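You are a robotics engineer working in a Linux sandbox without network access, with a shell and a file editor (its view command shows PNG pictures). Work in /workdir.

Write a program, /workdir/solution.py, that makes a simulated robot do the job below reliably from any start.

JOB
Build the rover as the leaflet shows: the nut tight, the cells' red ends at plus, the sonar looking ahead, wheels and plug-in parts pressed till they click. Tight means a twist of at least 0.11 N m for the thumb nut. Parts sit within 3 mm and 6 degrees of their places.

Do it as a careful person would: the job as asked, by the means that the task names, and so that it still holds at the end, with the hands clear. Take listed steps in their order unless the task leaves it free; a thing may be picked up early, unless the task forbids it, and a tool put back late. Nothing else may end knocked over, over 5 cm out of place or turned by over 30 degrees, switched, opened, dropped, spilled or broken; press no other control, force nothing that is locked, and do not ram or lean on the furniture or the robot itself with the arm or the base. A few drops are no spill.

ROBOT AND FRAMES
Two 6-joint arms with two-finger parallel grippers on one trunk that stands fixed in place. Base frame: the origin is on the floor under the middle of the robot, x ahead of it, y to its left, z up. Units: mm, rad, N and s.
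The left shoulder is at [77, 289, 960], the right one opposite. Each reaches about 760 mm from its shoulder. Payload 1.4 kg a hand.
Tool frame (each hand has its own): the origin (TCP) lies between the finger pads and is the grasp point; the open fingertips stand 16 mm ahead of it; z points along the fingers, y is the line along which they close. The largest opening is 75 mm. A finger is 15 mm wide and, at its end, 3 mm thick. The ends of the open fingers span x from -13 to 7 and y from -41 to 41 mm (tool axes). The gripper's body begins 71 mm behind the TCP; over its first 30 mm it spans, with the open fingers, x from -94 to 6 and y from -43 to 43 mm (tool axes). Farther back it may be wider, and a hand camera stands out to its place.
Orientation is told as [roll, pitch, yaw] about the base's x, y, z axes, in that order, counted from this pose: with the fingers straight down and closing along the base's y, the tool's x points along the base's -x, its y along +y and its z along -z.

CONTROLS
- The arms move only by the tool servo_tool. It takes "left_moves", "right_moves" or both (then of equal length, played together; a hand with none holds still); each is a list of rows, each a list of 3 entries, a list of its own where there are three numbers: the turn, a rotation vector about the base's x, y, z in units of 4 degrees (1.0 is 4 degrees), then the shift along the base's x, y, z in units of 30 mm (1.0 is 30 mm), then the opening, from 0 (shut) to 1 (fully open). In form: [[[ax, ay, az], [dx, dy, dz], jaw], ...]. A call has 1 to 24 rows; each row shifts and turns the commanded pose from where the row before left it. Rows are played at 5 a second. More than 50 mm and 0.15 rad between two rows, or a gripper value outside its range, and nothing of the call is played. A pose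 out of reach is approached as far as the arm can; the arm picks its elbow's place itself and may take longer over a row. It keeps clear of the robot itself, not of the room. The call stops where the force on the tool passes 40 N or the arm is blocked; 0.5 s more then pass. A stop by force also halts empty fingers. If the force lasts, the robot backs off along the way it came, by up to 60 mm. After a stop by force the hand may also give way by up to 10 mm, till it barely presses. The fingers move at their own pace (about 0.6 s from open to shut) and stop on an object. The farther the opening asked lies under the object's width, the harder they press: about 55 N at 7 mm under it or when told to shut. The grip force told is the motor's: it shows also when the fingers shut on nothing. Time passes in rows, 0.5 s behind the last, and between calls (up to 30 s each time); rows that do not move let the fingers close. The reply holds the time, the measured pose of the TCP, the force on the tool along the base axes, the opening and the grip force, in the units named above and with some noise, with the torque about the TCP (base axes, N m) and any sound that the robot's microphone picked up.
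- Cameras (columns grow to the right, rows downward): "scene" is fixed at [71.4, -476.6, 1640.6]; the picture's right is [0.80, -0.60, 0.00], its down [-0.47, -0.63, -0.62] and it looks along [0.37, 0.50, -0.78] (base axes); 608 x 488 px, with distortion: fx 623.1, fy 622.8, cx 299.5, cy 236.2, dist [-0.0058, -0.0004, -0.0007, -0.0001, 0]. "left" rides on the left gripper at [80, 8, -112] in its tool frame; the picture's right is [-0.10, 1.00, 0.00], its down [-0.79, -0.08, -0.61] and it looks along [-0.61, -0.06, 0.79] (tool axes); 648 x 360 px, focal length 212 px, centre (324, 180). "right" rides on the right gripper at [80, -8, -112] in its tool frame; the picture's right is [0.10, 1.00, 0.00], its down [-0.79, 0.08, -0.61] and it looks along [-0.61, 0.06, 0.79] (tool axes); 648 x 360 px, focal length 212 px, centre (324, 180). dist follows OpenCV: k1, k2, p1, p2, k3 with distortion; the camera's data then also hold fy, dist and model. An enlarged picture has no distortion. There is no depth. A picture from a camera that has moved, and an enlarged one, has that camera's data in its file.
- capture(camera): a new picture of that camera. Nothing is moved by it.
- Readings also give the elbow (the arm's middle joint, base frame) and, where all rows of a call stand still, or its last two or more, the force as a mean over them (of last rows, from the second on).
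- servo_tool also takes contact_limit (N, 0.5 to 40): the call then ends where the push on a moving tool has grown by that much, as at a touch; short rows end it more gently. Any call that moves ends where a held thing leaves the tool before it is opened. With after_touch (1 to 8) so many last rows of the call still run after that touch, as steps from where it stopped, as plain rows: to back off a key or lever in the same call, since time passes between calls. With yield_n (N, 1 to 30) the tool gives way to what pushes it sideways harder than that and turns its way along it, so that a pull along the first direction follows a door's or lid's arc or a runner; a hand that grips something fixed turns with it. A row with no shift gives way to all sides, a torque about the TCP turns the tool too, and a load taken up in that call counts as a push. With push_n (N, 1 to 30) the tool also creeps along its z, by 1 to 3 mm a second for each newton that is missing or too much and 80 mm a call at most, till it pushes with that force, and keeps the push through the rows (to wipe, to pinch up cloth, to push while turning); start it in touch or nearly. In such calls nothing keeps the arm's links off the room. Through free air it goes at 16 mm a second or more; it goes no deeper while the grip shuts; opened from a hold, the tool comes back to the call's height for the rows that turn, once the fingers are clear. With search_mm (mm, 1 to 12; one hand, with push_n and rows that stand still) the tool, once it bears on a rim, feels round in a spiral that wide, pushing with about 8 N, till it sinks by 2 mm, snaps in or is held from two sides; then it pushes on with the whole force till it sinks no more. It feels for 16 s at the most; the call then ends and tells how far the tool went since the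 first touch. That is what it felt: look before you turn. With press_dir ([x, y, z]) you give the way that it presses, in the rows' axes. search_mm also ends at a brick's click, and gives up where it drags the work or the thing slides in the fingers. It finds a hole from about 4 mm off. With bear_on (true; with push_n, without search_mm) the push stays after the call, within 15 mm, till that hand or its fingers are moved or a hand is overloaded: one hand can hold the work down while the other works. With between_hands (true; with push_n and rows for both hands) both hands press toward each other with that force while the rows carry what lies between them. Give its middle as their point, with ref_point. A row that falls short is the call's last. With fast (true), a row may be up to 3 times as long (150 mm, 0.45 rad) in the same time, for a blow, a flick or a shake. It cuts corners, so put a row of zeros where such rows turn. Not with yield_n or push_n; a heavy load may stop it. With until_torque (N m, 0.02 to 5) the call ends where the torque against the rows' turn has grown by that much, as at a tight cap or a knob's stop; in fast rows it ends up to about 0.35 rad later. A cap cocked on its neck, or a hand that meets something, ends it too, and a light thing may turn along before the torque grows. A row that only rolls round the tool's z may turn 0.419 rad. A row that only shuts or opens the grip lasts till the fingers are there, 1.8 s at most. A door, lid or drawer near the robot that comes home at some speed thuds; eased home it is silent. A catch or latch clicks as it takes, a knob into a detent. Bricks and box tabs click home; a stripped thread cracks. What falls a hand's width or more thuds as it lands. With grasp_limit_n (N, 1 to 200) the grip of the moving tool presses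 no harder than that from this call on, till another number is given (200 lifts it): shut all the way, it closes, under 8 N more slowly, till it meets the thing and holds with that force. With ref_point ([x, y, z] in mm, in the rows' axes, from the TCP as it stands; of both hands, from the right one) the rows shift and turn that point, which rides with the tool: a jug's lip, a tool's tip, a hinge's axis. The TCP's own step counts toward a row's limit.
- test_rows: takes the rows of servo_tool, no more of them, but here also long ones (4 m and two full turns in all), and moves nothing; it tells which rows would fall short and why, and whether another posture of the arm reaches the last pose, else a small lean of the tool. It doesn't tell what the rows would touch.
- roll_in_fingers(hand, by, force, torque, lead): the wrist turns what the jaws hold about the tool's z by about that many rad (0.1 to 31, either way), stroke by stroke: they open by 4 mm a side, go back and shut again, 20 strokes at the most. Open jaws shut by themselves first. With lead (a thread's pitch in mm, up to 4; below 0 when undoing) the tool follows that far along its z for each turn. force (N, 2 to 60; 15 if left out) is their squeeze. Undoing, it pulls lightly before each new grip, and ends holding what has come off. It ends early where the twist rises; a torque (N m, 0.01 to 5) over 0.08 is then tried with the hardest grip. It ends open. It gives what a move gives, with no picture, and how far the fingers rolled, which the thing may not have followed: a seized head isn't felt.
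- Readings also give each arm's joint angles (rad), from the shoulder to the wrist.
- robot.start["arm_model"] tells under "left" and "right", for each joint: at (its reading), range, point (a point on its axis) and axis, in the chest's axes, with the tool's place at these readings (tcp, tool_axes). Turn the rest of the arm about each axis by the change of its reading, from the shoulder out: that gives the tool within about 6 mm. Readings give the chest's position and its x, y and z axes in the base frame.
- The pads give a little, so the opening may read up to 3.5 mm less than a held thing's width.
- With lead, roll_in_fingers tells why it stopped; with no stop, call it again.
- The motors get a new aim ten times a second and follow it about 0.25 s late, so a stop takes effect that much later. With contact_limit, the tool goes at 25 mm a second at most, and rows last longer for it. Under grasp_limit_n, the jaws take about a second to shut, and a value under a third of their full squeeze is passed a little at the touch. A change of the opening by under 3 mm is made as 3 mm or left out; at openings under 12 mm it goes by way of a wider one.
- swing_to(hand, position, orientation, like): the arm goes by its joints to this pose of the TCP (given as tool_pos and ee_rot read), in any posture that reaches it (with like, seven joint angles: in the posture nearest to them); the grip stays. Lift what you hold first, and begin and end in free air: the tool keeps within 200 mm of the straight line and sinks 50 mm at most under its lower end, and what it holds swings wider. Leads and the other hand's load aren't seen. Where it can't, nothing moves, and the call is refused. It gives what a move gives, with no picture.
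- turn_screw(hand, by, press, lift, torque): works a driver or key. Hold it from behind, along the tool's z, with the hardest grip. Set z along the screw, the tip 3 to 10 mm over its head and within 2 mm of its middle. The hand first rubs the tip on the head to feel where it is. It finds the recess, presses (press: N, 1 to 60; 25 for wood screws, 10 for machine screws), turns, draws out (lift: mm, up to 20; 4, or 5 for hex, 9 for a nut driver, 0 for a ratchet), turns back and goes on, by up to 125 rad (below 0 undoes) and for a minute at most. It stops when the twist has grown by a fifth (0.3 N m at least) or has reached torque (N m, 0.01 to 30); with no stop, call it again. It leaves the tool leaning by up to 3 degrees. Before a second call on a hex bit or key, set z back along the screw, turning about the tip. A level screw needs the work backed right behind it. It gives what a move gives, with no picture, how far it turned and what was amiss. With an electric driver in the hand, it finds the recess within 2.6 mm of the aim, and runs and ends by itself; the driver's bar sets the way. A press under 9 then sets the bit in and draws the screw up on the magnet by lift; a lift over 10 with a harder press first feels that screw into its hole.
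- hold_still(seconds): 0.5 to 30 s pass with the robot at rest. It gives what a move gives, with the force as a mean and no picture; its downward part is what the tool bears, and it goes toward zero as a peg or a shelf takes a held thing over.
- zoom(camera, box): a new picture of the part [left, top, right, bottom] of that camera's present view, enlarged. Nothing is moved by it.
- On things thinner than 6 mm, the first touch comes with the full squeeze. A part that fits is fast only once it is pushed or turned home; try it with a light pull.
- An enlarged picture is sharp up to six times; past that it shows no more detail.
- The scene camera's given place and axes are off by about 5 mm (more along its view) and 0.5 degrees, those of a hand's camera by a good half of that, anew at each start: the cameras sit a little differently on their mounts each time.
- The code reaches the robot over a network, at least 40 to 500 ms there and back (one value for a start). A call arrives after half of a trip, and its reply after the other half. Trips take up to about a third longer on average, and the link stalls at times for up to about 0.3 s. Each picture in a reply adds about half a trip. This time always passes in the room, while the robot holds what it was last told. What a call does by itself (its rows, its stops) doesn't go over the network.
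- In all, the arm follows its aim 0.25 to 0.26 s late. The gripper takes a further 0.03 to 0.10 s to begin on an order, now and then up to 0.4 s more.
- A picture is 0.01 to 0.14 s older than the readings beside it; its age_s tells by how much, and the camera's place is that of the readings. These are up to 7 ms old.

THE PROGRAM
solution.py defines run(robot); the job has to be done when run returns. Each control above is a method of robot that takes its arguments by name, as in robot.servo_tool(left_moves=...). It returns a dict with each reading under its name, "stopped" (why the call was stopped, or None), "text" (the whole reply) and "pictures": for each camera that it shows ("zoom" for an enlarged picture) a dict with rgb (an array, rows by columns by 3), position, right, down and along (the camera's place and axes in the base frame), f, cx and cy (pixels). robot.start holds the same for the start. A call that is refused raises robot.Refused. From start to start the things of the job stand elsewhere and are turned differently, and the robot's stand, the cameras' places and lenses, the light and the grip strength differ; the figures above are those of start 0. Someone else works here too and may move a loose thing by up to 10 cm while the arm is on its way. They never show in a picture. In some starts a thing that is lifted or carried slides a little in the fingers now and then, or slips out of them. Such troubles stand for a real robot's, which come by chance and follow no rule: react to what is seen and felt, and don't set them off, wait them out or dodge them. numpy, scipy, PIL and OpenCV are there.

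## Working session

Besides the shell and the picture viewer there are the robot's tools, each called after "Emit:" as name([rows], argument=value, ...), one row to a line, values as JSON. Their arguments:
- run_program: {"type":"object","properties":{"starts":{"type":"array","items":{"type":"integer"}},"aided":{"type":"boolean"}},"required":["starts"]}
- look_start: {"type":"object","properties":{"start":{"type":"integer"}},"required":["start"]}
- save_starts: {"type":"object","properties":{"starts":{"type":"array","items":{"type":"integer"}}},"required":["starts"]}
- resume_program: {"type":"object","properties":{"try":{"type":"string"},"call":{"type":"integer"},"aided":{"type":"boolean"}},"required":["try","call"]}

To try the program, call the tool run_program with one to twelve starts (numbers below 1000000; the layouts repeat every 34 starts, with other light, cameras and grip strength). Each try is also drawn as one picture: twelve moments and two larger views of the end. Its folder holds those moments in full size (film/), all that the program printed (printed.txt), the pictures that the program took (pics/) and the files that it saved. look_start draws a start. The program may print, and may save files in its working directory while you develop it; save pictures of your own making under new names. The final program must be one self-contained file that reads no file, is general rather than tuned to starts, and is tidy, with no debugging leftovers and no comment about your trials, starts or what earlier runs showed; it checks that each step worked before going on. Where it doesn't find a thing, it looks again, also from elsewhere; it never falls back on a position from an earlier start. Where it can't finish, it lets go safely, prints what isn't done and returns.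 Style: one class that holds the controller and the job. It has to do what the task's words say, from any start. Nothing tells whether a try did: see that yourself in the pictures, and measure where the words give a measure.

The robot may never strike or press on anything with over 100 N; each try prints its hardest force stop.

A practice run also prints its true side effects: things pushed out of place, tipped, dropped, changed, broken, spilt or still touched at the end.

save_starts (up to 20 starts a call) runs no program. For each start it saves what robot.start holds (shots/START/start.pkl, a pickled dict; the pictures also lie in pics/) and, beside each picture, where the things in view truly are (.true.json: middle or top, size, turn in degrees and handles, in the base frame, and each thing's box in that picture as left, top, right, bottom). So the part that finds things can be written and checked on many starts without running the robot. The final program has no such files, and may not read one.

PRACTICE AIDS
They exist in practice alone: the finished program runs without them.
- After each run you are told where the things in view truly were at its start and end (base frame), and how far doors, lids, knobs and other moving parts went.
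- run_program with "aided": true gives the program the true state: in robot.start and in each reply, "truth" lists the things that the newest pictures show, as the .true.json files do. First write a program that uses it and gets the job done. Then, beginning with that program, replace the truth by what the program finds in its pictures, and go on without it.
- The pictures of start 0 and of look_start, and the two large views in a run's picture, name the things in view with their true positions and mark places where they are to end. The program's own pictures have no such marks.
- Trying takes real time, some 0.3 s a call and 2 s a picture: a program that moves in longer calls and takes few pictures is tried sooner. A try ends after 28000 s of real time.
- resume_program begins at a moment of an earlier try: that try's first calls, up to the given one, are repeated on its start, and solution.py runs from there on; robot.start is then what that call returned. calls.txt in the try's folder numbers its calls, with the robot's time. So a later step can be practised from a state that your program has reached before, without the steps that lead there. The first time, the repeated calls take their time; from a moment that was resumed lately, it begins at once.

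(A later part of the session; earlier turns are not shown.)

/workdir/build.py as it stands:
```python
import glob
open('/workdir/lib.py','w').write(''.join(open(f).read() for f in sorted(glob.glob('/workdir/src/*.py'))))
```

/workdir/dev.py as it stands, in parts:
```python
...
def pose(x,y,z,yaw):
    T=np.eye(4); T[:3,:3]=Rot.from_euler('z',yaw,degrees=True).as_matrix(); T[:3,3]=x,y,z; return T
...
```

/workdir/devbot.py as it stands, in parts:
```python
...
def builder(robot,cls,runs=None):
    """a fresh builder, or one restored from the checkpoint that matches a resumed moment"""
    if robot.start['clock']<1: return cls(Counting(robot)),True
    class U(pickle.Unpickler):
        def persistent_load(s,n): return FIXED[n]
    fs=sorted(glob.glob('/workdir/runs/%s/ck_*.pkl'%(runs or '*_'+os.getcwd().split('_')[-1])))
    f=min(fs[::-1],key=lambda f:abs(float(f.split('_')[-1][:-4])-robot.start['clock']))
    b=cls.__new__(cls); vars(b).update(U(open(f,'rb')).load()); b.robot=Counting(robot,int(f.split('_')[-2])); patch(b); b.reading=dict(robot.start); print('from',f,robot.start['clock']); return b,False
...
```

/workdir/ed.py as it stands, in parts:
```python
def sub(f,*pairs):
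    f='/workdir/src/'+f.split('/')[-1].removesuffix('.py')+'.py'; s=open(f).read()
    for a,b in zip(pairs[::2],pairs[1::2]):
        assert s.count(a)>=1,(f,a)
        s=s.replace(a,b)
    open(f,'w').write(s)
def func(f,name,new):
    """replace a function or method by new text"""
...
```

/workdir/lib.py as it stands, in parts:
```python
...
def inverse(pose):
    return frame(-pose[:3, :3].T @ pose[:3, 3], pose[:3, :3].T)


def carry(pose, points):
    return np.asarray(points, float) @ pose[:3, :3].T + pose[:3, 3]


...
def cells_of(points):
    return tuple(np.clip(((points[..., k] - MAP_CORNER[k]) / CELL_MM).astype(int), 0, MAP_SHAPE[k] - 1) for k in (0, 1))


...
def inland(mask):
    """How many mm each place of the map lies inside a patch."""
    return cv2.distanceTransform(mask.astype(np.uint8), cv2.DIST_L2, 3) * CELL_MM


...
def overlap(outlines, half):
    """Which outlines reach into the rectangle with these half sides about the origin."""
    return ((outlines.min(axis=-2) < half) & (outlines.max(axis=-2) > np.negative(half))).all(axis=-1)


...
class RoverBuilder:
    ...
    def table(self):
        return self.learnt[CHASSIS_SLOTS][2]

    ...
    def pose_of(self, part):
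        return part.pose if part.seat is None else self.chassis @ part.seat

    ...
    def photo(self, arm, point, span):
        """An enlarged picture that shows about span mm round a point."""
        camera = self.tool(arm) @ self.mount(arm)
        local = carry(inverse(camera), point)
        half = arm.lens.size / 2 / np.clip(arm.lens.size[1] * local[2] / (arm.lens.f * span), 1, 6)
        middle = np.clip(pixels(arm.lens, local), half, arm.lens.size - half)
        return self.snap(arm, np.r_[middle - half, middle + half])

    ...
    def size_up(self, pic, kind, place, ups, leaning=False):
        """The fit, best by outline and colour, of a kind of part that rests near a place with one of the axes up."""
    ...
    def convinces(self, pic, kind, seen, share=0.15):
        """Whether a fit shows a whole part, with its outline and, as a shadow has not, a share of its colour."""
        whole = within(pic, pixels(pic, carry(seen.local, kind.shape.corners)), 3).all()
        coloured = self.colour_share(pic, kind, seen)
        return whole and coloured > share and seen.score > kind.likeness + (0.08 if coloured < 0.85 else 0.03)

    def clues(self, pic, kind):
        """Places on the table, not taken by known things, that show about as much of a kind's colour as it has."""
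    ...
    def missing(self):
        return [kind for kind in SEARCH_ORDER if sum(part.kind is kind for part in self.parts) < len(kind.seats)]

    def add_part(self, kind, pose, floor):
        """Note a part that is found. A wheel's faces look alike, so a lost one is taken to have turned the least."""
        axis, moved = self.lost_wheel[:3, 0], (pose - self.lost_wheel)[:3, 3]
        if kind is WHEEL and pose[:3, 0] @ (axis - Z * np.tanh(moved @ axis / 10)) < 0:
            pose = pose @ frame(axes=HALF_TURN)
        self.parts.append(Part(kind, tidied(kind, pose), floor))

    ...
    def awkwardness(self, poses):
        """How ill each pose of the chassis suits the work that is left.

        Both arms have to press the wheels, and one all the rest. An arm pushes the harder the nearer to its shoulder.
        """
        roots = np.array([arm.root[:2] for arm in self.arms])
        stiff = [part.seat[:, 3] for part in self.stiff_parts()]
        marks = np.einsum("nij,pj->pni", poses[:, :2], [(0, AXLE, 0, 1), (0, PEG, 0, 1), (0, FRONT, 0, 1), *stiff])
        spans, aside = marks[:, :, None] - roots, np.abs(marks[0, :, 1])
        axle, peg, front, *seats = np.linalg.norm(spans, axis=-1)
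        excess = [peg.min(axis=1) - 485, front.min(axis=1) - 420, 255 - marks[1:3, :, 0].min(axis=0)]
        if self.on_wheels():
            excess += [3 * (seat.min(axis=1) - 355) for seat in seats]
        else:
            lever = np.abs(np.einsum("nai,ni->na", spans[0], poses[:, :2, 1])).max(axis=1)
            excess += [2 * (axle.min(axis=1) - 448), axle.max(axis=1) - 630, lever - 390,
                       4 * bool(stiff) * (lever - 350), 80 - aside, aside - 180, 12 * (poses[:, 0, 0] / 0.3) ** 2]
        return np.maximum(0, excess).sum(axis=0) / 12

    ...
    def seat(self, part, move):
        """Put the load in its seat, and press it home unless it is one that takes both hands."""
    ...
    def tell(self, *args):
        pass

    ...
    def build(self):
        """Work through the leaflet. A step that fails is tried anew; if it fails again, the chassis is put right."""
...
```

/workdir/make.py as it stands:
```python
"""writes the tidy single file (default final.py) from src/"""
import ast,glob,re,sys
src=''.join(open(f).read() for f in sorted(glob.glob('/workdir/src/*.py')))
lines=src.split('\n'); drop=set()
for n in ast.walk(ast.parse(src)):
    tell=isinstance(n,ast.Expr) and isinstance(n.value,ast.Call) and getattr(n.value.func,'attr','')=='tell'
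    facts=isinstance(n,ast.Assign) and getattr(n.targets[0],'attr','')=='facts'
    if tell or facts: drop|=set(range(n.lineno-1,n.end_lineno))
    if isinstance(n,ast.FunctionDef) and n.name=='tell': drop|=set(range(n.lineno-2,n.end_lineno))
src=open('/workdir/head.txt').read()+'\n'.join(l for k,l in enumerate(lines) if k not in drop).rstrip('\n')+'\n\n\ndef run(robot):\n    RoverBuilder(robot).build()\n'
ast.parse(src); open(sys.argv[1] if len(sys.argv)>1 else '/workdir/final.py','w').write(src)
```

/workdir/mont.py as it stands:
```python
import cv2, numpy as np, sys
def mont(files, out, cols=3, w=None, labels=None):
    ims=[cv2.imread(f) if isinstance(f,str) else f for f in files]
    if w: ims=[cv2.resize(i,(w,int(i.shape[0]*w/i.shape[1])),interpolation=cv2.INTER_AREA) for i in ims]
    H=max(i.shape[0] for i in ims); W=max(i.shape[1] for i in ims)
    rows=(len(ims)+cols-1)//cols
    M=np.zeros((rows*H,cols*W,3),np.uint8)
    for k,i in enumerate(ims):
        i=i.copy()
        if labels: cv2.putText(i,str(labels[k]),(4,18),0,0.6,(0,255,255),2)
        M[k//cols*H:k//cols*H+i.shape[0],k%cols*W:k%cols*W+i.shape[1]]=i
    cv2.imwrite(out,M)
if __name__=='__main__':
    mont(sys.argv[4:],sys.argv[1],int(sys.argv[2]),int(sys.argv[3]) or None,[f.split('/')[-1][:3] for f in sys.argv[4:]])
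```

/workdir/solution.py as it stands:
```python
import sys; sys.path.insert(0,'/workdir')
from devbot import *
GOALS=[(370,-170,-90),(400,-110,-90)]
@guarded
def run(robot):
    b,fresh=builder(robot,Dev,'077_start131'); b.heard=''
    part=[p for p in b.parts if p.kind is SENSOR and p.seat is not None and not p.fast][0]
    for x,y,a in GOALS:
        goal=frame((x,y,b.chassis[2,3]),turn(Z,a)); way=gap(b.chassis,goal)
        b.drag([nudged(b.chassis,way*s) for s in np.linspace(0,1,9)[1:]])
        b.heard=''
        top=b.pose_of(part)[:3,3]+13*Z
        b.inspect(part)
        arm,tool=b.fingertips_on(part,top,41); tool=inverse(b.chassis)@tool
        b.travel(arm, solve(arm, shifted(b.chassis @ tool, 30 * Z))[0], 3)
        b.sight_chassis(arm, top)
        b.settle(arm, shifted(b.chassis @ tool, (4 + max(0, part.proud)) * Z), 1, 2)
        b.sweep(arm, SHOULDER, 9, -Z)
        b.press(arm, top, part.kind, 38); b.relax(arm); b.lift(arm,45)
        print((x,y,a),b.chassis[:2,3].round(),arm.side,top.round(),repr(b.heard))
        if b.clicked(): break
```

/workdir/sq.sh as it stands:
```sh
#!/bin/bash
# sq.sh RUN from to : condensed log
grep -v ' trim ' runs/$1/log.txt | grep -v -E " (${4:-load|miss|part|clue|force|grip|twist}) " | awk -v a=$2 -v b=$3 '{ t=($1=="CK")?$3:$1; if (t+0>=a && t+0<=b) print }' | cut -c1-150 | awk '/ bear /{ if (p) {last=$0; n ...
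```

```bash
cd /workdir; ls runs/079_start131/pics | head -60 | tr '\n' ' '; ls runs/079_start131/*.jpg; ls runs/077_start131/v1[45]*.jpg; python3 mont.py tmp/m.png 3 520 runs/077_start131/v1425_inspect.jpg runs/077_start131/v1471_inspect.jpg runs/077_start131/v150*_inspect.jpg runs/077_start131/v1556_inspect.jpg runs/079_start131/*.jpg
```

```text
1004_zoom.json 1004_zoom.png 1010_zoom.json 1010_zoom.png 1016_zoom.json 1016_zoom.png 1034_zoom.json 1034_zoom.png 1036_zoom.json 1036_zoom.png 1043_zoom.json 1043_zoom.png 1048_zoom.json 1048_zoom.png 1053_zoom.json 1053_zoom.png 992_zoom.json 992_zoom.png 995_zoom.json 995_zoom.png 997_zoom.json 997_zoom.png runs/079_start131/v1523_inspect.jpg
runs/079_start131/v1609_inspect.jpg
runs/077_start131/v1421_inspect.jpg
runs/077_start131/v1425_inspect.jpg
runs/077_start131/v1471_inspect.jpg
runs/077_start131/v1504_inspect.jpg
runs/077_start131/v1556_inspect.jpg
runs/077_start131/v1577_part.jpg
runs/077_start131/v1584_part.jpg
runs/077_start131/v1594_load.jpg
runs/077_start131/v1599_load.jpg
```

View /workdir/tmp/m.png

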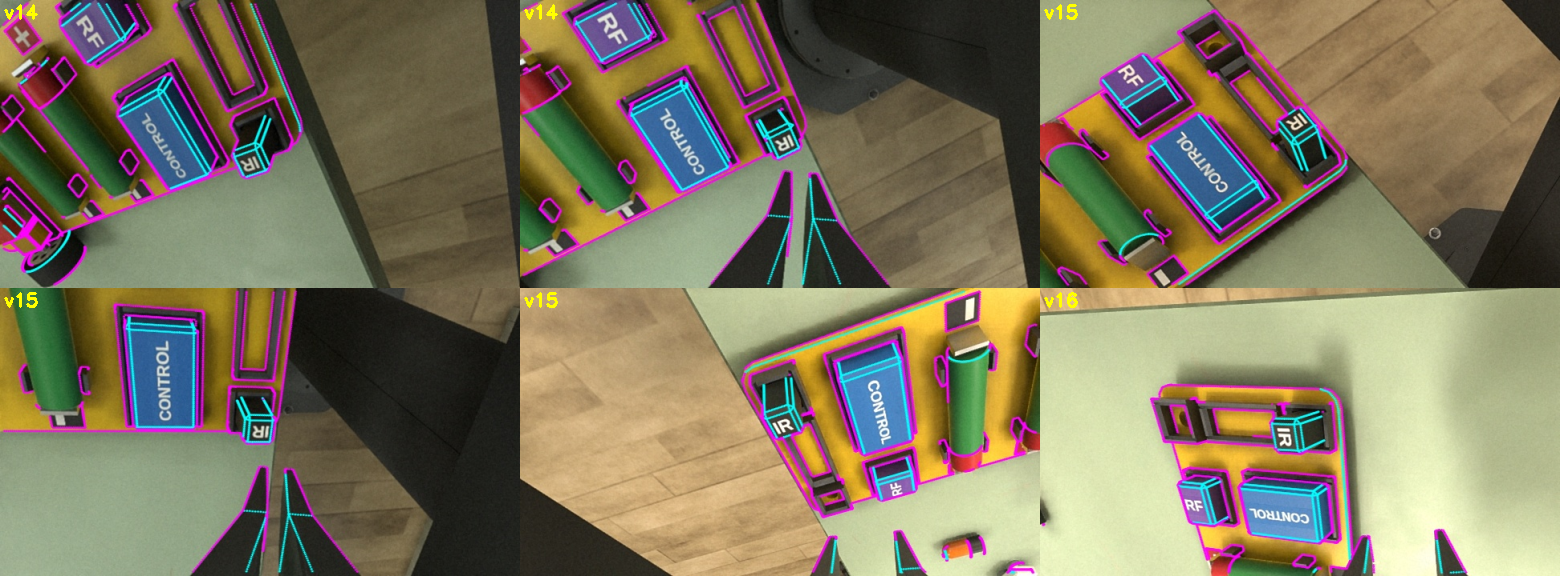

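```bash
cd /workdir; grep -n -A6 -E "^def (inland|cells_of|grown|joined)" lib.py; grep -n "MAP_" lib.py | head -5; cat sol_full.py; cp -r src src_077
```

```text
646:def cells_of(points):
647-    return tuple(np.clip(((points[..., k] - MAP_CORNER[k]) / CELL_MM).astype(int), 0, MAP_SHAPE[k] - 1) for k in (0, 1))
648-
649-
650-def stamp(heights, body, pose):
651-    """Raise the map to the top of each of a shape's solids."""
652-    for corners in body.bodies:
--
663:def grown(image, mm):
664-    n = 2 * round(mm / CELL_MM) + 1
665-    return cv2.dilate(image, cv2.getStructuringElement(cv2.MORPH_ELLIPSE, (n, n)))
666-
667-
668:def inland(mask):
669-    """How many mm each place of the map lies inside a patch."""
670-    return cv2.distanceTransform(mask.astype(np.uint8), cv2.DIST_L2, 3) * CELL_MM
671-
672-
673:def joined(mask, places):
674-    """Those patches of the map that hold one of the places."""
675-    labels = cv2.connectedComponents(mask.astype(np.uint8))[1]
676-    return mask & np.isin(labels, [labels[cells_of(place)] for place in places])
677-
678-
679-def overlap(outlines, half):
642:CELL_MM, MAP_CORNER, MAP_SHAPE = 2.0, np.array([0.0, -800.0]), (500, 800)
643:MAP_PLACES = np.dstack([*(np.indices(MAP_SHAPE) + 0.5) * CELL_MM + MAP_CORNER[:, None, None], np.zeros(MAP_SHAPE)])
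647:    return tuple(np.clip(((points[..., k] - MAP_CORNER[k]) / CELL_MM).astype(int), 0, MAP_SHAPE[k] - 1) for k in (0, 1))
654:        outline = cv2.convexHull(((points[:, 1::-1] - MAP_CORNER[::-1]) / CELL_MM * 16 - 8).astype(np.int32))
842:        self.ground = np.where(MAP_PLACES[..., 0] > 480, 300, 100).astype(np.float32)
import sys; sys.path.insert(0,'/workdir')
from devbot import *
@guarded
def run(robot):
    b,fresh=builder(robot,Dev); b.heard=''
    b.build()
```

```bash
cd /workdir; cat > /tmp/e.py <<'E'
from ed import *
sub('h_station','''            excess += [3 * (seat.min(axis=1) - 355) for seat in seats]
''','''            excess += [3 * (seat.min(axis=1) - 355) for seat in seats]
            excess += list(4 * (60 - inland(self.bare)[cells_of(marks[3:])]))
''','''        Both arms have to press the wheels, and one all the rest. An arm pushes the harder the nearer to its shoulder.
''','''        Both arms have to press the wheels, and one all the rest. An arm pushes the harder the nearer to its shoulder.
        A stiff part needs the table all round its seat to back it.
''')
E
cat ed.py | head -20; PYTHONPATH=. python3 /tmp/e.py && python3 build.py && python3 chk.py; grep -n "^CK" runs/077_start131/log.txt | sed -n 14,22p
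cat > x_go.py <<'E'
import sys; sys.path.insert(0,'/workdir')
from devbot import *
@guarded
def run(robot):
    b,fresh=builder(robot,Dev,'077_start131'); b.heard=''
    b.build()
E
cp x_go.py solution.py
```

```text
def sub(f,*pairs):
    f='/workdir/src/'+f.split('/')[-1].removesuffix('.py')+'.py'; s=open(f).read()
    for a,b in zip(pairs[::2],pairs[1::2]):
        assert s.count(a)>=1,(f,a)
        s=s.replace(a,b)
    open(f,'w').write(s)
def func(f,name,new):
    """replace a function or method by new text"""
    import re
    f='/workdir/src/'+f.split('/')[-1].removesuffix('.py')+'.py'; s=open(f).read()
    m=re.search(r'^( *)(@.*\n *)?def %s\('%name,s,re.M); ind=len(m.group(1))
    e=re.compile(r'^ {0,%d}[^ \n]'%ind,re.M).search(s,s.index('\n',m.end())+1)
    end=e.start() if e else len(s); tail=s[m.start():end]; tail=tail[len(tail.rstrip('\n')):]
    open(f,'w').write(s[:m.start()]+(new.strip('\n')+tail if new.strip() else '')+s[end:])
unused tell args
never used RoverBuilder
never used __init__
never used build
351:CK 784 1251 mount the radio
379:CK 819 1312 mount the line sensor
425:CK 890 1421 press the line sensor home
439:CK 915 1476 bring the chassis within reach
441:CK 927 1493 press the line sensor home
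456:CK 958 1562 bring the chassis within reach
470:CK 1000 1636 mount the line sensor
508:CK 1048 1710 mount the line sensor
569:CK 1152 1884 press the line sensor home
```

Emit:
resume_program(try="077_start131", call=915)

```text
start 131: the program ran to its end; ended at 2048 s after 329 calls; force stops 0; side effects: none; picture: runs/080_start131/film.png
truly, at the start (base frame, mm): rover chassis middle [369.0, -121.0, 766.0], turned -95.0 degrees; gear motor middle [461.0, -12.0, 750.0], turned -109.0 degrees; gear motor middle [340.0, -223.0, 750.0], turned -90.0 degrees; motor clamp middle [380.0, 4.0, 746.0], turned -31.0 degrees; rover wheel middle [481.0, 266.0, 768.0], turned 173.0 degrees; round cell middle [434.0, 231.0, 755.0], turned -97.0 degrees; line sensor middle [282.0, -214.0, 747.0], turned 103.0 degrees; rover wheel middle [471.0, 186.0, 768.0], turned 173.0 degrees; round cell middle [395.0, 236.0, 755.0], turned -97.0 degrees; line sensor middle [518.0, -251.0, 747.0], turned 126.0 degrees; thumb nut middle [516.0, 11.0, 747.0], turned 153.0 degrees; rover controller middle [559.0, -186.0, 748.0], turned -67.0 degrees; radio module middle [541.0, -48.0, 748.0], turned -16.0 degrees; sonar module middle [409.0, -408.0, 750.0], turned -117.0 degrees; tail lamp middle [396.0, -240.0, 748.0], turned 167.0 degrees; wheel rest middle [441.0, 230.0, 747.0], turned -97.0 degrees
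truly, at the end (base frame, mm): rover chassis middle [395.0, -156.0, 766.0], turned -90.0 degrees; gear motor middle [464.0, -192.0, 762.0], turned 90.0 degrees; gear motor middle [465.0, -121.0, 762.0], turned 73.0 degrees; motor clamp middle [465.0, -157.0, 774.0], turned 89.0 degrees; rover wheel middle [464.0, -216.0, 762.0], turned 180.0 degrees; round cell middle [415.0, -156.0, 761.0], turned -90.0 degrees; line sensor middle [289.0, -118.0, 765.0], turned 1.0 degrees; rover wheel middle [465.0, -97.0, 762.0], turned -1.0 degrees; round cell middle [373.0, -156.0, 762.0], turned -90.0 degrees; line sensor middle [289.0, -192.0, 765.0], turned 89.0 degrees; thumb nut middle [465.0, -156.0, 788.0], turned 80.0 degrees; rover controller middle [330.0, -135.0, 760.0], turned -90.0 degrees; radio module middle [330.0, -186.0, 760.0], turned 90.0 degrees; sonar module middle [285.0, -155.0, 766.0], turned -90.0 degrees; tail lamp middle [506.0, -157.0, 770.0], turned -165.0 degrees; small propeller middle [305.0, 545.0, 746.0], turned -86.0 degrees
from /workdir/runs/077_start131/ck_915_1476.5.pkl 1476.6
Setback (mount the sonar): the sonar is not where it was put.
The rover is built.
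```

```bash
cd /workdir; ./sq.sh 080_start131 1470 2050 none | grep -v -E " (load|miss) " | head -90
```

```text
CK 915 1477 bring the chassis within reach
1476.6 station [ 400. -150.] -89.99999999999957 []
CK 929 1497 press the line sensor home
1511.3 inspect line sensor 0.77 297 [ 0.1 -0.1  1.  -0.5  0.3  0.1] loose [ 0.6 -0.3  0.3] d 174
1535.1 bear 13 13 [13]
1544.7 bear 25 25 [23]
1547.8 heard snap
1547.8 bear 29 29 [25]
1547.8 SWAY 29
CK 952 1552 mount the line sensor
1557.6 part line sensor 0.68 407 [ 0.9  0.8 -1.1  0.  -0.2 -0. ]
1557.6 ends [50.  0.]
1557.6 plan line sensor right [395.  73.] [6. 6.] 14.0
1564.1 part line sensor 0.92 362 [ 1.7 -0.1 -0.4  0.1 -0.1 -0.3]
1571.0 part line sensor 0.91 358 [ 0.7 -0.4  0.4 -0.1 -0.1  0.1]
1573.1 grip 14.0 12.9 [-0.8  0.   1.5 -0.  -0.1 -0. ]
1592.7 part line sensor 0.91 363 [ 0.9  0.5  0.2  0.1 -0.1 -0.3]
1592.7 plan line sensor left [357.  -7.] [48. 42.] 14.0
1604.9 part line sensor 0.94 362 [ 0.1 -4.   0.3 -0.2 -0.  -0.2]
1611.5 part line sensor 0.90 316 [-0.1  0.5  0.4  0.  -0.3  0. ]
1613.6 grip 14.0 12.9 [-0.9  0.   0.9 -0.  -0.8 -0. ]
1634.7 part line sensor 0.81 268 [-0.9  0.9 -0.1  0.1 -0.2  0. ]
1634.7 plan line sensor right SEAT [0. 0.] 14.0
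1647.1 part line sensor 0.93 327 [ 3.5 -0.8 -0.1  0.1 -0.1 -0.2]
1652.2 part line sensor 0.92 362 [-2.5  1.5 -0.1  0.2  0.1  0.4]
1656.2 grip 14.0 13.1 [ 0.4  0.   1.2  0.   0.2 -0. ]
1677.4 force [-1.1  0.2 10. ] [ 397.2  -149.37]
1690.3 force [-1.2  0.8  6. ] [ 396.86 -149.67]
1696.9 bear 13 13 [10]
1703.3 bear 21 21 [16]
1706.4 heard snap
1706.4 bear 25 25 [19]
1706.4 SWAY 25
CK 1050 1712 mount the tail lamp
1711.6 plan tail lamp right [351.  83.] [6. 6.] 15.6
1720.0 part tail lamp 0.90 285 [-1.3 -0.9 -2.6 -0.   0.2  0.2]
1723.3 part tail lamp 0.79 284 [-0.4 -1.1  0.   0.  -0.3 -0. ]
1727.3 grip 15.6 14.5 [-1.   0.  -0.1 -0.  -0.8  0. ]
1747.9 part tail lamp 0.89 290 [-0.3 -0.9  0.8 -0.1  0.   0.5]
1747.9 plan tail lamp right [ 357. -291.] [48. 42.] 15.6
1753.4 part tail lamp 0.78 178 [ 0.5 -0.6 -0.3 -0.1  0.   0.1]
1760.3 part tail lamp 0.38 162 [ 0.1  1.3  0.5  0.   0.  -0.2]
1766.5 grip 15.6 14.5 [-0.4  0.   1.3  0.  -0.1 -0. ]
1789.5 part tail lamp 0.81 162 [-1.   4.3  0.2 -0.3  0.   1.4]
1789.5 plan tail lamp right SEAT [0. 0.] 15.6
1797.8 part tail lamp 0.89 193 [-0.5  2.9  0.1 -0.1  0.1 -1.3]
1803.3 part tail lamp 0.72 189 [ 0.1 -0.3 -0.4 -0.  -0.4 -0.1]
1805.4 grip 15.6 14.3 [ 1.   0.   0.5 -0.  -0.   0. ]
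1827.5 force [-2.4 -0.3  2.2] [ 399.17 -150.16]
1833.6 bear 9 9 [8]
1843.1 bear 21 21 [17]
1846.9 heard snap
1846.9 bear 25 24 [21]
1846.9 SWAY 25
CK 1133 1852 mount the sonar
1857.0 part sonar 0.36 681 [ 3.4 -2.6  0.4 -0.2 -0.7  0.4]
1857.0 ends [-48.9  12.6]
1857.0 plan sonar right [ 357. -291.] [51. 39.] 36.0
1862.5 part sonar 0.42 681 [ 1.9  0.8 -1.   0.5  0.5  1.4]
1872.1 part sonar 0.36 594 [ 0.4 -0.3 -0.8 -0.5 -0.9  1.2]
1878.8 grip 36.0 35.5 [-3.   0.  -0.3 -0.  -1.3 -0. ]
1901.2 part sonar 0.17 660 [-1.6 -1.9  0.1  0.   0.  -9.6]
1901.2 setback the sonar is not where it was put
1901.2 recover
CK 1166 1908 find the sonar
1911.4 clue sonar 0.33 [ 345. -268.  755.] [0. 1. 0.]
1911.4 clue sonar 0.57 [ 345. -269.  760.] [0.02 0.79 0.61]
CK 1171 1911 mount the sonar
1922.8 part sonar 0.50 577 [-1.1 -1.2 -1.5 -4.2 -1.9 -0.6]
1922.8 ends [  4.9 -31.3]
1922.8 plan sonar right [ 357. -291.] [54. 36.] 36.0
1928.4 part sonar 0.52 591 [ 1.8 -0.7 -0.   1.7  0.7  0.1]
1934.4 part sonar 0.61 531 [ 0.4 -0.6  0.1 -1.8 -0.8 -0.1]
1939.0 grip 36.0 35.2 [-1.   0.   0.5 -0.  -0.3  0. ]
1957.7 part sonar 0.42 533 [-1.9  0.2  0.1 -0.1 -0.1 -0.3]
1964.5 part sonar 0.44 700 [ 1.1  1.8 -0.2  0.1 -0.2  0.4]
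1964.5 ends [-33.2 -96. ]
1964.5 plan sonar right SEAT [12. 12.] 36.0
1970.5 part sonar 0.54 700 [-1.1 -0.7 -0.1  0.   0.1 -0.2]
1974.8 part sonar 0.57 700 [ 0.1 -0.8  0.  -0.  -0.1  0. ]
1979.9 grip 36.0 35.0 [ 0.6  0.   0.3 -0.   0.  -0. ]
2004.3 force [-0.4 -1.4  7.4] [ 396.77 -149.99]
2019.4 force [-0.6 -0.2  6.7] [ 396.01 -149.56]
2026.5 bear 13 13 [12]
2032.9 bear 21 21 [19]
2036.0 heard snap
2036.0 bear 25 25 [20]
2036.0 SWAY 25
```

```bash
cd /workdir; R=runs/080_start131; python3 mont.py tmp/m.png 4 400 $R/v1857_part.jpg $R/v1862_part.jpg $R/v1872_part.jpg $R/v1901_part.jpg $R/v1911*.jpg $R/v1922_part.jpg $R/v1957_part.jpg runs/077_start129/v2115*.jpg runs/077_start129/v2153_part.jpg runs/077_start129/v2167_part.jpg runs/077_start129/v2195_part.jpg; grep -n -A14 "^SONAR" lib.py
```

```text
251:SONAR = part_kind(
252-    "sonar",
253-    [(block((36, 12, 28), bevel=1.7), "cream")]
254-    + [(lathe(profile, (x, 0, 4.8), axis=1, sides=24), paint) for x in (-9, 9)
255-       for profile, paint in (([(6.7, -14.5), (7.4, -13.8), (7.4, -6)], "steel"),
256-                              ([(5.8, -14.55), (5.8, -7)], "black"))],
257-    (36, 12, 28), "cream", [frame((0, FRONT, 26))], spins(Z, 1), (Y, Z, -Y, -Z, X, -X), rim=6, grips=(0,),
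258-    table_grips=(0, 2), depth=1, push=26, likeness=0.43)
259-LEAFLET_ORDER = (MOTOR, CLAMP, NUT, WHEEL, CELL, CONTROLLER, RADIO, SENSOR, LAMP, SONAR)
260-SEARCH_ORDER = (CELL, WHEEL, MOTOR, CLAMP, CONTROLLER, RADIO, NUT, LAMP, SONAR, SENSOR)
261-
262-# ---------------------------------------------------------------- the hand
263-
264-TIP = np.array([-0.5, 0, 15.6])
265-HAND_SPHERES = np.array([(-5, 0, 2, 20), (-20, 0, -32, 34), (-44, 0, -125, 36), (88, 0, -122, 24), (45, 0, -125, 20)]
```

View /workdir/tmp/m.png

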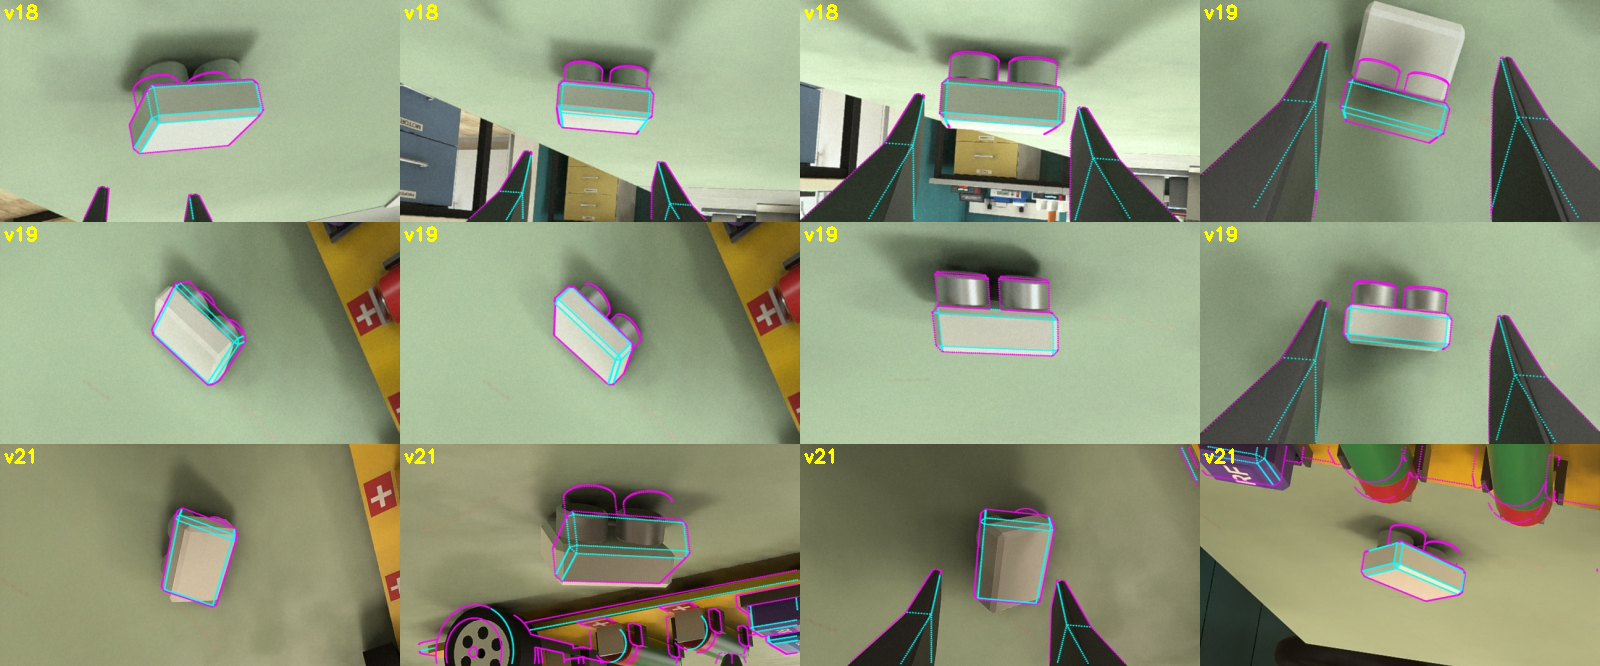

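```bash
cd /workdir; grep -n "rests\|def laid_flat\|def lying\|def tidied\|def upward\|def variants\|def resting_poses" lib.py; for f in laid_flat lying tidied upward variants resting_poses; do sed -n "/^def $f(/,/^$/p" lib.py; done; cat src/h_plan.py | sed -n 1,138p | grep -v '^$' | sed -n 40,140p
```

```text
186:def part_kind(name, solids, size, paint, seats, alike, rests, rim=0.0, grips=(1,), table_grips=(0, 1, 2), depth=6.0,
190:    alike are the turns that leave it the same, rests the axes that can be up when it lies on the table, and rim is
195:                           alike=alike, rests=rests, rim=rim, grips=grips, table_grips=table_grips, depth=depth,
693:def upward(pose):
703:def tidied(kind, pose):
708:        up = next(rest for rest in kind.rests if rest @ axis == 0)
711:    return next((p for rest in kind.rests for p in options if upward(p) @ rest > 0.5), options[0])
714:def variants(kind, pose):
720:def lying(kind, up, place, heading):
721:    """The pose of a part that rests with one of its axes up."""
726:def laid_flat(kind, pose, height):
727:    """The pose nearest to the given one in which a part rests on a level at a height."""
733:def resting_poses(kind, up, spots):
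799:    floor is how high over the table it rests, or None if it does not lie flat on a known level. It is stiff if it has
1418:        """The fit, best by outline and colour, of a kind of part that rests near a place with one of the axes up."""
1494:                ways = [(kind.rests, False), (kind.rests[:2], True)] if any_way else [(kind.rests[:1], False)]
1523:                    seen = self.size_up(close, kind, place, kind.rests, leaning=True)
1712:        flat, usual = part.floor is not None, [tuple(rest) for rest in kind.rests[:2]]
def laid_flat(kind, pose, height):
    """The pose nearest to the given one in which a part rests on a level at a height."""
    up = upward(pose)
    axes = Rotation.from_rotvec(np.cross(pose[:3, :3] @ up, Z)).as_matrix() @ pose[:3, :3]
    return frame((*pose[:2, 3], height - lowest(kind, up)), axes)

def lying(kind, up, place, heading):
    """The pose of a part that rests with one of its axes up."""
    other = np.roll(np.abs(up), 1)
    return frame(place - lowest(kind, up) * Z, turn(Z, heading) @ np.array([other, np.cross(up, other), up]))

def tidied(kind, pose):
    """Of the poses in which a part looks the same, one with a side up that is listed for its kind."""
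    axes = pose[:3, :3]
    if kind.round_about is not None and abs(axes[2, kind.round_about]) < 0.7:
        axis = np.eye(3)[kind.round_about]
        up = next(rest for rest in kind.rests if rest @ axis == 0)
        axes = axes @ turn(axis, np.degrees(np.arctan2(np.cross(up, axes[2]) @ axis, up @ axes[2])))
    options = [frame(pose[:3, 3], axes @ alike) for alike in kind.alike]
    return next((p for rest in kind.rests for p in options if upward(p) @ rest > 0.5), options[0])

def upward(pose):
    """The part's own axis that points most nearly up."""
    k = np.argmax(np.abs(pose[2, :3]))
    return np.eye(3)[k] * np.sign(pose[2, k])

def variants(kind, pose):
    """The poses in which a part looks the same and has the same side up."""
    up = upward(pose)
    return np.array([pose @ frame(axes=alike) for alike in kind.alike if up @ alike @ up > 0.999])

def resting_poses(kind, up, spots):
    """Poses of a part at each of the (place, cost) spots with each of twelve headings, and their costs."""
    poses = np.array([[lying(kind, up, place, heading) for heading in range(0, 360, 30)] for place, _ in spots])
    return poses, np.tile([[cost] for _, cost in spots], 12)

        """The shift along a free lane, and no nearer to the table's edge, that brings a part to the handiest place."""
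        obstacles, radius, place = self.obstacles(part), part.kind.size.max() / 2, part.pose[:3, 3]
        lanes = np.arange(20, 141, 10)[:, None, None] * np.array([turn(Z, degrees)[0] for degrees in range(0, 360, 15)])
        bare, cells = self.bare.astype(np.uint8), cells_of(place + lanes)
        margin = inland(cv2.fillConvexPoly(bare, cv2.convexHull(cv2.findNonZero(bare)), 1))
        brink = np.maximum(0, min(radius + 25, margin[cells_of(place)]) - margin[cells])
        crowding = np.minimum(grown(self.heights(part) - np.float32(self.table()), radius), 15)[cells]
        tools = np.array([shifted(tool, lane + 4 * Z) for lane in lanes.reshape(-1, 3)])
        barred = np.isinf(self.costs(arm, tools, 0, obstacles)).reshape(brink.shape)
        costs = np.cumsum(3 * crowding + 5 * brink + 30 * barred - 3, axis=0) - self.handiness(obstacles)[1][cells]
        return lanes[np.unravel_index(costs.argmin(), costs.shape)]
    def seating_costs(self, arm, kind, poses, hold):
        """What tells against each seat: a weak push; for a wheel, its spin, a slant sweep and a wrist that digs it in.
        The soft wrist gives way where the tyre rubs on the table, and that has to raise the wheel.
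        """
        angles, places = solve(arm, poses @ hold.pose)[0], poses[:, :3, 3]
        if kind is WHEEL:
            _, joints, axes = links(arm, angles)
            ways = np.cross(axes, places[:, None] - joints)
            slant = np.sum(unit(ways[:, HEADING]) * poses[:, :3, 0], axis=1)
            rise = ways[:, 4, 2] * np.sign(np.sum(ways[:, 4] * poses[:, :3, 0], axis=1))
            return np.maximum(0, 40 - rise) / 6 + 10 * (1 - poses[:, 2, 2]) + 4 * (1 - slant ** 2)
        return np.maximum(0, 1.35 * kind.push - self.strength(arm, angles, places, -Z)[0]) / 2 if kind.push else 0
    def whim(self, count=None):
        """Something to add to costs, so that a step that has failed is tried another way."""
        return 0.6 * self.tries * self.random.random(count)
    def best_moves(self, kind, starts, goals, goal_costs, seating, obstacles):
        """For each start pose, the cheapest way to take the part and bring it to one of the goal poses."""
        takes, puts = (np.array([variants(kind, pose) for pose in poses]) for poses in (starts, goals))
        if not seating:
            puts = puts[:, :1]
        goal_costs, puts = np.repeat(goal_costs, puts.shape[1]), puts.reshape(-1, 4, 4)
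        totals, moves = np.full(len(starts), np.inf), [None] * len(starts)
        seated = any(apart(self.chassis @ seat, starts[0])[0] < 5 for seat in kind.seats)
        choices = holds(kind, upward(starts[0]), upward(goals[0]), seated, seating)
        for hold, arm in itertools.product(choices, self.arms):
            tools = takes @ hold.pose
            take = self.costs(arm, tools.reshape(-1, 4, 4), hold.width + 8, obstacles).reshape(takes.shape[:2])
            if np.isinf(take.min()):
                continue
            put = self.costs(arm, puts @ hold.pose, hold.width + (2 if seating else 8), obstacles) + goal_costs
            if seating and (good := np.isfinite(put)).any():
                put[good] += self.seating_costs(arm, kind, puts[good], hold)
            tilting = (hold.tilts[0] / 45) ** 2 + (hold.tilts[1] / (14 if seating else 45)) ** 2
            cost = take.min(axis=1) + put.min() + tilting + hold.width / 100 + self.whim()
            for k in np.flatnonzero(cost < totals):
                totals[k], moves[k] = cost[k], SimpleNamespace(
                    arm=arm, hold=hold, start=takes[k, take[k].argmin()], goal=puts[put.argmin()], seating=seating,
                    chassis=self.chassis)
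        return totals, moves
    def plan(self, part, seats):
        """The first move of the shortest series that brings a part to a seat, putting it down on the way if need be.
        With no seats, it is a move that puts the part out of the way. Where there is no such move, it is None.
        """
        kind, obstacles = part.kind, self.obstacles(part)
        spots = functools.lru_cache(None)(lambda: self.free_spots(part, obstacles))
        def onward(starts, stops):
            if not stops and not seats:
                return np.zeros(len(starts)), None
            goals, costs = staged(stops) if stops else (self.chassis @ np.array(seats), np.zeros(len(seats)))
            if not len(goals) or (not stops and upward(starts[0])[2] != 1):
                return np.full(len(starts), np.inf), [None] * len(starts)
            return self.best_moves(kind, starts, goals, costs, not stops, obstacles)
        @functools.lru_cache(None)
        def staged(stops):
            poses, costs = resting_poses(kind, np.array(stops[0]), spots())
            ways = len(variants(kind, poses[0, 0]))
            distinct = max(1, poses.shape[1] // ways)
            costs = costs + np.tile(onward(poses[:, :distinct].reshape(-1, 4, 4), stops[1:])[0].reshape(-1, distinct),
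                                    poses.shape[1] // distinct)
            return poses[np.isfinite(costs)], costs[np.isfinite(costs)]
        flat, usual = part.floor is not None, [tuple(rest) for rest in kind.rests[:2]]
        best, start = (np.inf, None), laid_flat(kind, part.pose, self.table() + part.floor) if flat else part.pose
        sides_up = [dict.fromkeys(usual + [tuple(upward(start))]), usual, usual, usual]
        for length in range(0 if seats and flat else 1, 5):
            for stops in itertools.product(*sides_up[:length]):
                ups = np.array([upward(start), *stops])
                if (ups[-1][2] == 1 or not seats) and all(a @ b >= 0 for a, b in zip(ups, ups[1:])):
                    (cost,), (move,) = onward(start[None], stops)
                    if cost + 3 * length < best[0]:
                        best = cost + 3 * length, move
            if best[0] < 3 * length + 6:
                break
        return best[1]
```

```bash
cd /workdir; cat > /tmp/e.py <<'E'
from ed import *
func('g_survey','gather','''
    def gather(self, pic, any_way):
        """Take a closer look at whatever in a picture could be a missing part. One that has fallen may also lean."""
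        for kind in self.missing():
            for place in self.clues(pic, kind):
                known = any(np.linalg.norm(self.pose_of(part)[:2, 3] - place[:2]) < 12 for part in self.parts)
                if known or kind not in self.missing():
                    continue
                close = self.photo(pic.arm, place + 8 * Z, 70 + kind.size.max())
                seen = self.size_up(close, kind, place, kind.rests if any_way else kind.rests[:1])
                self.tell("clue", kind, close, seen)
                in_chassis = overlap(carry(inverse(self.chassis), seen.pose[None, :3, 3])[:, :2], (52, 124))
                flat = seen.score if self.convinces(close, kind, seen) and not in_chassis else 0
                if any_way and flat < kind.likeness + 0.15:
                    leaning = self.size_up(close, kind, place, kind.rests[:2], leaning=True)
                    self.tell("clue", kind, close, leaning)
                    if leaning.score > flat + 0.05 and self.convinces(close, kind, leaning, 0.5):
                        self.add_part(kind, leaning.pose, None)
                        continue
                if flat:
                    self.add_part(kind, seen.pose, place[2] - self.table())
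''')
E
PYTHONPATH=. python3 /tmp/e.py && python3 build.py && python3 chk.py; sed -i 's/077_start131/077_start129/' x_go.py; cp x_go.py solution.py
```

```text
unused tell args
never used RoverBuilder
never used __init__
never used build
```

Emit:
resume_program(try="077_start129", call=1211)

```text
start 129: the program ran to its end; ended at 2306 s after 99 calls; force stops 0; side effects: none; picture: runs/081_start129/film.png
truly, at the start (base frame, mm): rover chassis middle [403.0, -76.0, 766.0], turned -88.0 degrees; gear motor middle [444.0, 35.0, 750.0], turned -101.0 degrees; gear motor middle [333.0, -275.0, 750.0], turned -113.0 degrees; motor clamp middle [321.0, 296.0, 746.0], turned -170.0 degrees; rover wheel middle [496.0, 276.0, 768.0], turned -152.0 degrees; round cell middle [478.0, 221.0, 755.0], turned -62.0 degrees; line sensor middle [522.0, -303.0, 747.0], turned 69.0 degrees; rover wheel middle [533.0, 205.0, 768.0], turned -152.0 degrees; round cell middle [442.0, 202.0, 755.0], turned -62.0 degrees; line sensor middle [378.0, -212.0, 747.0], turned -59.0 degrees; thumb nut middle [569.0, -29.0, 747.0], turned 46.0 degrees; rover controller middle [527.0, 91.0, 748.0], turned 160.0 degrees; radio module middle [347.0, -401.0, 748.0], turned 145.0 degrees; sonar module middle [517.0, -172.0, 750.0], turned -29.0 degrees; tail lamp middle [432.0, -312.0, 748.0], turned -101.0 degrees; small propeller middle [305.0, 545.0, 746.0], turned -86.0 degrees
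truly, at the end (base frame, mm): rover chassis middle [389.0, -125.0, 766.0], turned -89.0 degrees; gear motor middle [458.0, -88.0, 762.0], turned -82.0 degrees; gear motor middle [459.0, -159.0, 762.0], turned -90.0 degrees; motor clamp middle [458.0, -124.0, 774.0], turned 91.0 degrees; rover wheel middle [459.0, -183.0, 762.0], turned -179.0 degrees; round cell middle [409.0, -124.0, 761.0], turned -89.0 degrees; line sensor middle [283.0, -163.0, 765.0], turned 1.0 degrees; rover wheel middle [458.0, -64.0, 762.0], turned 1.0 degrees; round cell middle [367.0, -125.0, 761.0], turned -89.0 degrees; line sensor middle [282.0, -89.0, 765.0], turned 1.0 degrees; thumb nut middle [459.0, -123.0, 788.0], turned 108.0 degrees; rover controller middle [323.0, -106.0, 760.0], turned 91.0 degrees; radio module middle [324.0, -157.0, 760.0], turned 91.0 degrees; sonar module middle [279.0, -127.0, 766.0], turned -89.0 degrees; tail lamp middle [500.0, -123.0, 770.0], turned -148.0 degrees; small propeller middle [305.0, 545.0, 746.0], turned -86.0 degrees
from /workdir/runs/077_start129/ck_1211_2110.1.pkl 2110.3
The rover is built.
```

```bash
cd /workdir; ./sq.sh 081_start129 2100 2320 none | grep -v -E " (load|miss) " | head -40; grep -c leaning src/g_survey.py
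```

```text
CK 1211 2110 find the sonar
2114.8 clue sonar 0.48 [ 359. -251.  750.] [-0.  1.  0.]
2114.8 clue sonar 0.82 [ 358. -250.  755.] [ 0.    0.81 -0.59]
CK 1216 2115 bring the chassis within reach
2114.8 station [ 387.07 -125.16] -89.22745171826845 []
CK 1216 2115 mount the sonar
2131.1 part sonar 0.49 566 [-0.5  0.9 -1.2  3.4 -2.3  1.5]
2131.1 ends [ -3.3 -21.1]
2131.1 plan sonar right [345.  17.] [18. 18.] 36.0
2142.4 part sonar 0.93 538 [ 0.3 -1.6  0.2 -3.6  2.6 -1.5]
2147.8 part sonar 0.85 476 [-0.6 -0.3 -0.4 -0.3  0.2 -0. ]
2150.2 grip 36.0 35.1 [ 0.1  0.   0.7 -0.   0.4 -0. ]
2170.4 part sonar 0.85 538 [ 0.4  0.3 -0.2 -0.1 -0.1 -0.4]
2174.4 part sonar 0.37 666 [-0.3 -0.9 -0.4 -0.   0.  -0.2]
2174.4 ends [-44.6 -35.7]
2174.4 plan sonar right [ 351. -265.] [48. 42.] 36.0
2181.1 part sonar 0.44 690 [ 0.   1.3  0.2 -0.5  0.5 -0.3]
2191.3 part sonar 0.48 403 [ 0.3 -1.  -0.4  0.3 -0.5  0.1]
2194.6 grip 36.0 35.1 [ 1.   0.  -0.8 -0.  -0.3 -0. ]
2219.7 part sonar 0.52 646 [-0.1 -2.  -0.3 -0.2  0.  -0.7]
2227.6 part sonar 0.61 700 [-0.3  0.9 -0.5  0.1 -0.  -0.2]
2227.6 ends [-20.1 -95.1]
2227.6 plan sonar right SEAT [12. 12.] 36.0
2234.6 part sonar 0.53 700 [-1.   0.4  0.4  0.2  0.2  0.4]
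2239.3 part sonar 0.55 700 [ 0.7  0.1 -0.1  0.1 -0.  -0.2]
2246.5 grip 36.0 35.1 [ 0.8  0.  -1.1  0.   0.3 -0. ]
2279.5 force [-0.9  0.3  4.6] [ 387.75 -125.13]
2286.8 bear 13 13 [12]
2290.1 bear 17 17 [16]
2293.3 heard snap
2293.3 bear 21 21 [19]
2293.3 SWAY 21
10
```

```bash
cd /workdir; python3 make.py && python3 chk.py final.py; cp final.py solution.py; cp final.py final_082.py; awk 'length>120' solution.py | wc -l; wc -l solution.py; grep -n -E "tell\(|facts|open\(|pickle|truth" solution.py; head -40 solution.py
```

```text
never used __init__
0
2593 solution.py
125:                    facts = np.r_[unit(b - a), faces[i, :3], faces[j, :3], PAINT[paint]]
126:                    edge_rows.append(np.c_[points, np.tile(facts, (n, 1))])
"""Builds the rover kit in its leaflet's order, with two soft arms and the cameras on their hands.

The chassis and the parts are found by laying models of them on the edges in the pictures. Each sight of the chassis
also tells how the arms' readings err. A part is taken, turned over on the table if need be, lined up with its seat by
sight and pressed till it clicks. A step that does not work is a Setback: the hands get clear, look again and try anew.
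Lengths are in mm, forces in N, and angles in rad unless they are named degrees.
"""

import collections
import contextlib
import dataclasses
import functools
import itertools
from types import SimpleNamespace

import cv2
import numpy as np
from scipy.linalg import block_diag
from scipy.spatial import ConvexHull
from scipy.spatial.transform import Rotation

# ---------------------------------------------------------------- rigid motions

X, Y, Z = np.eye(3)


def unit(v):
    return v / (np.linalg.norm(v, axis=-1, keepdims=True) + 1e-12)


def turn(axis, degrees):
    return Rotation.from_rotvec(np.multiply(axis, np.radians(degrees))).as_matrix()


def frame(place=(0, 0, 0), axes=np.eye(3)):
    pose = np.eye(4)
    pose[:3, :3], pose[:3, 3] = axes, place
    return pose
```

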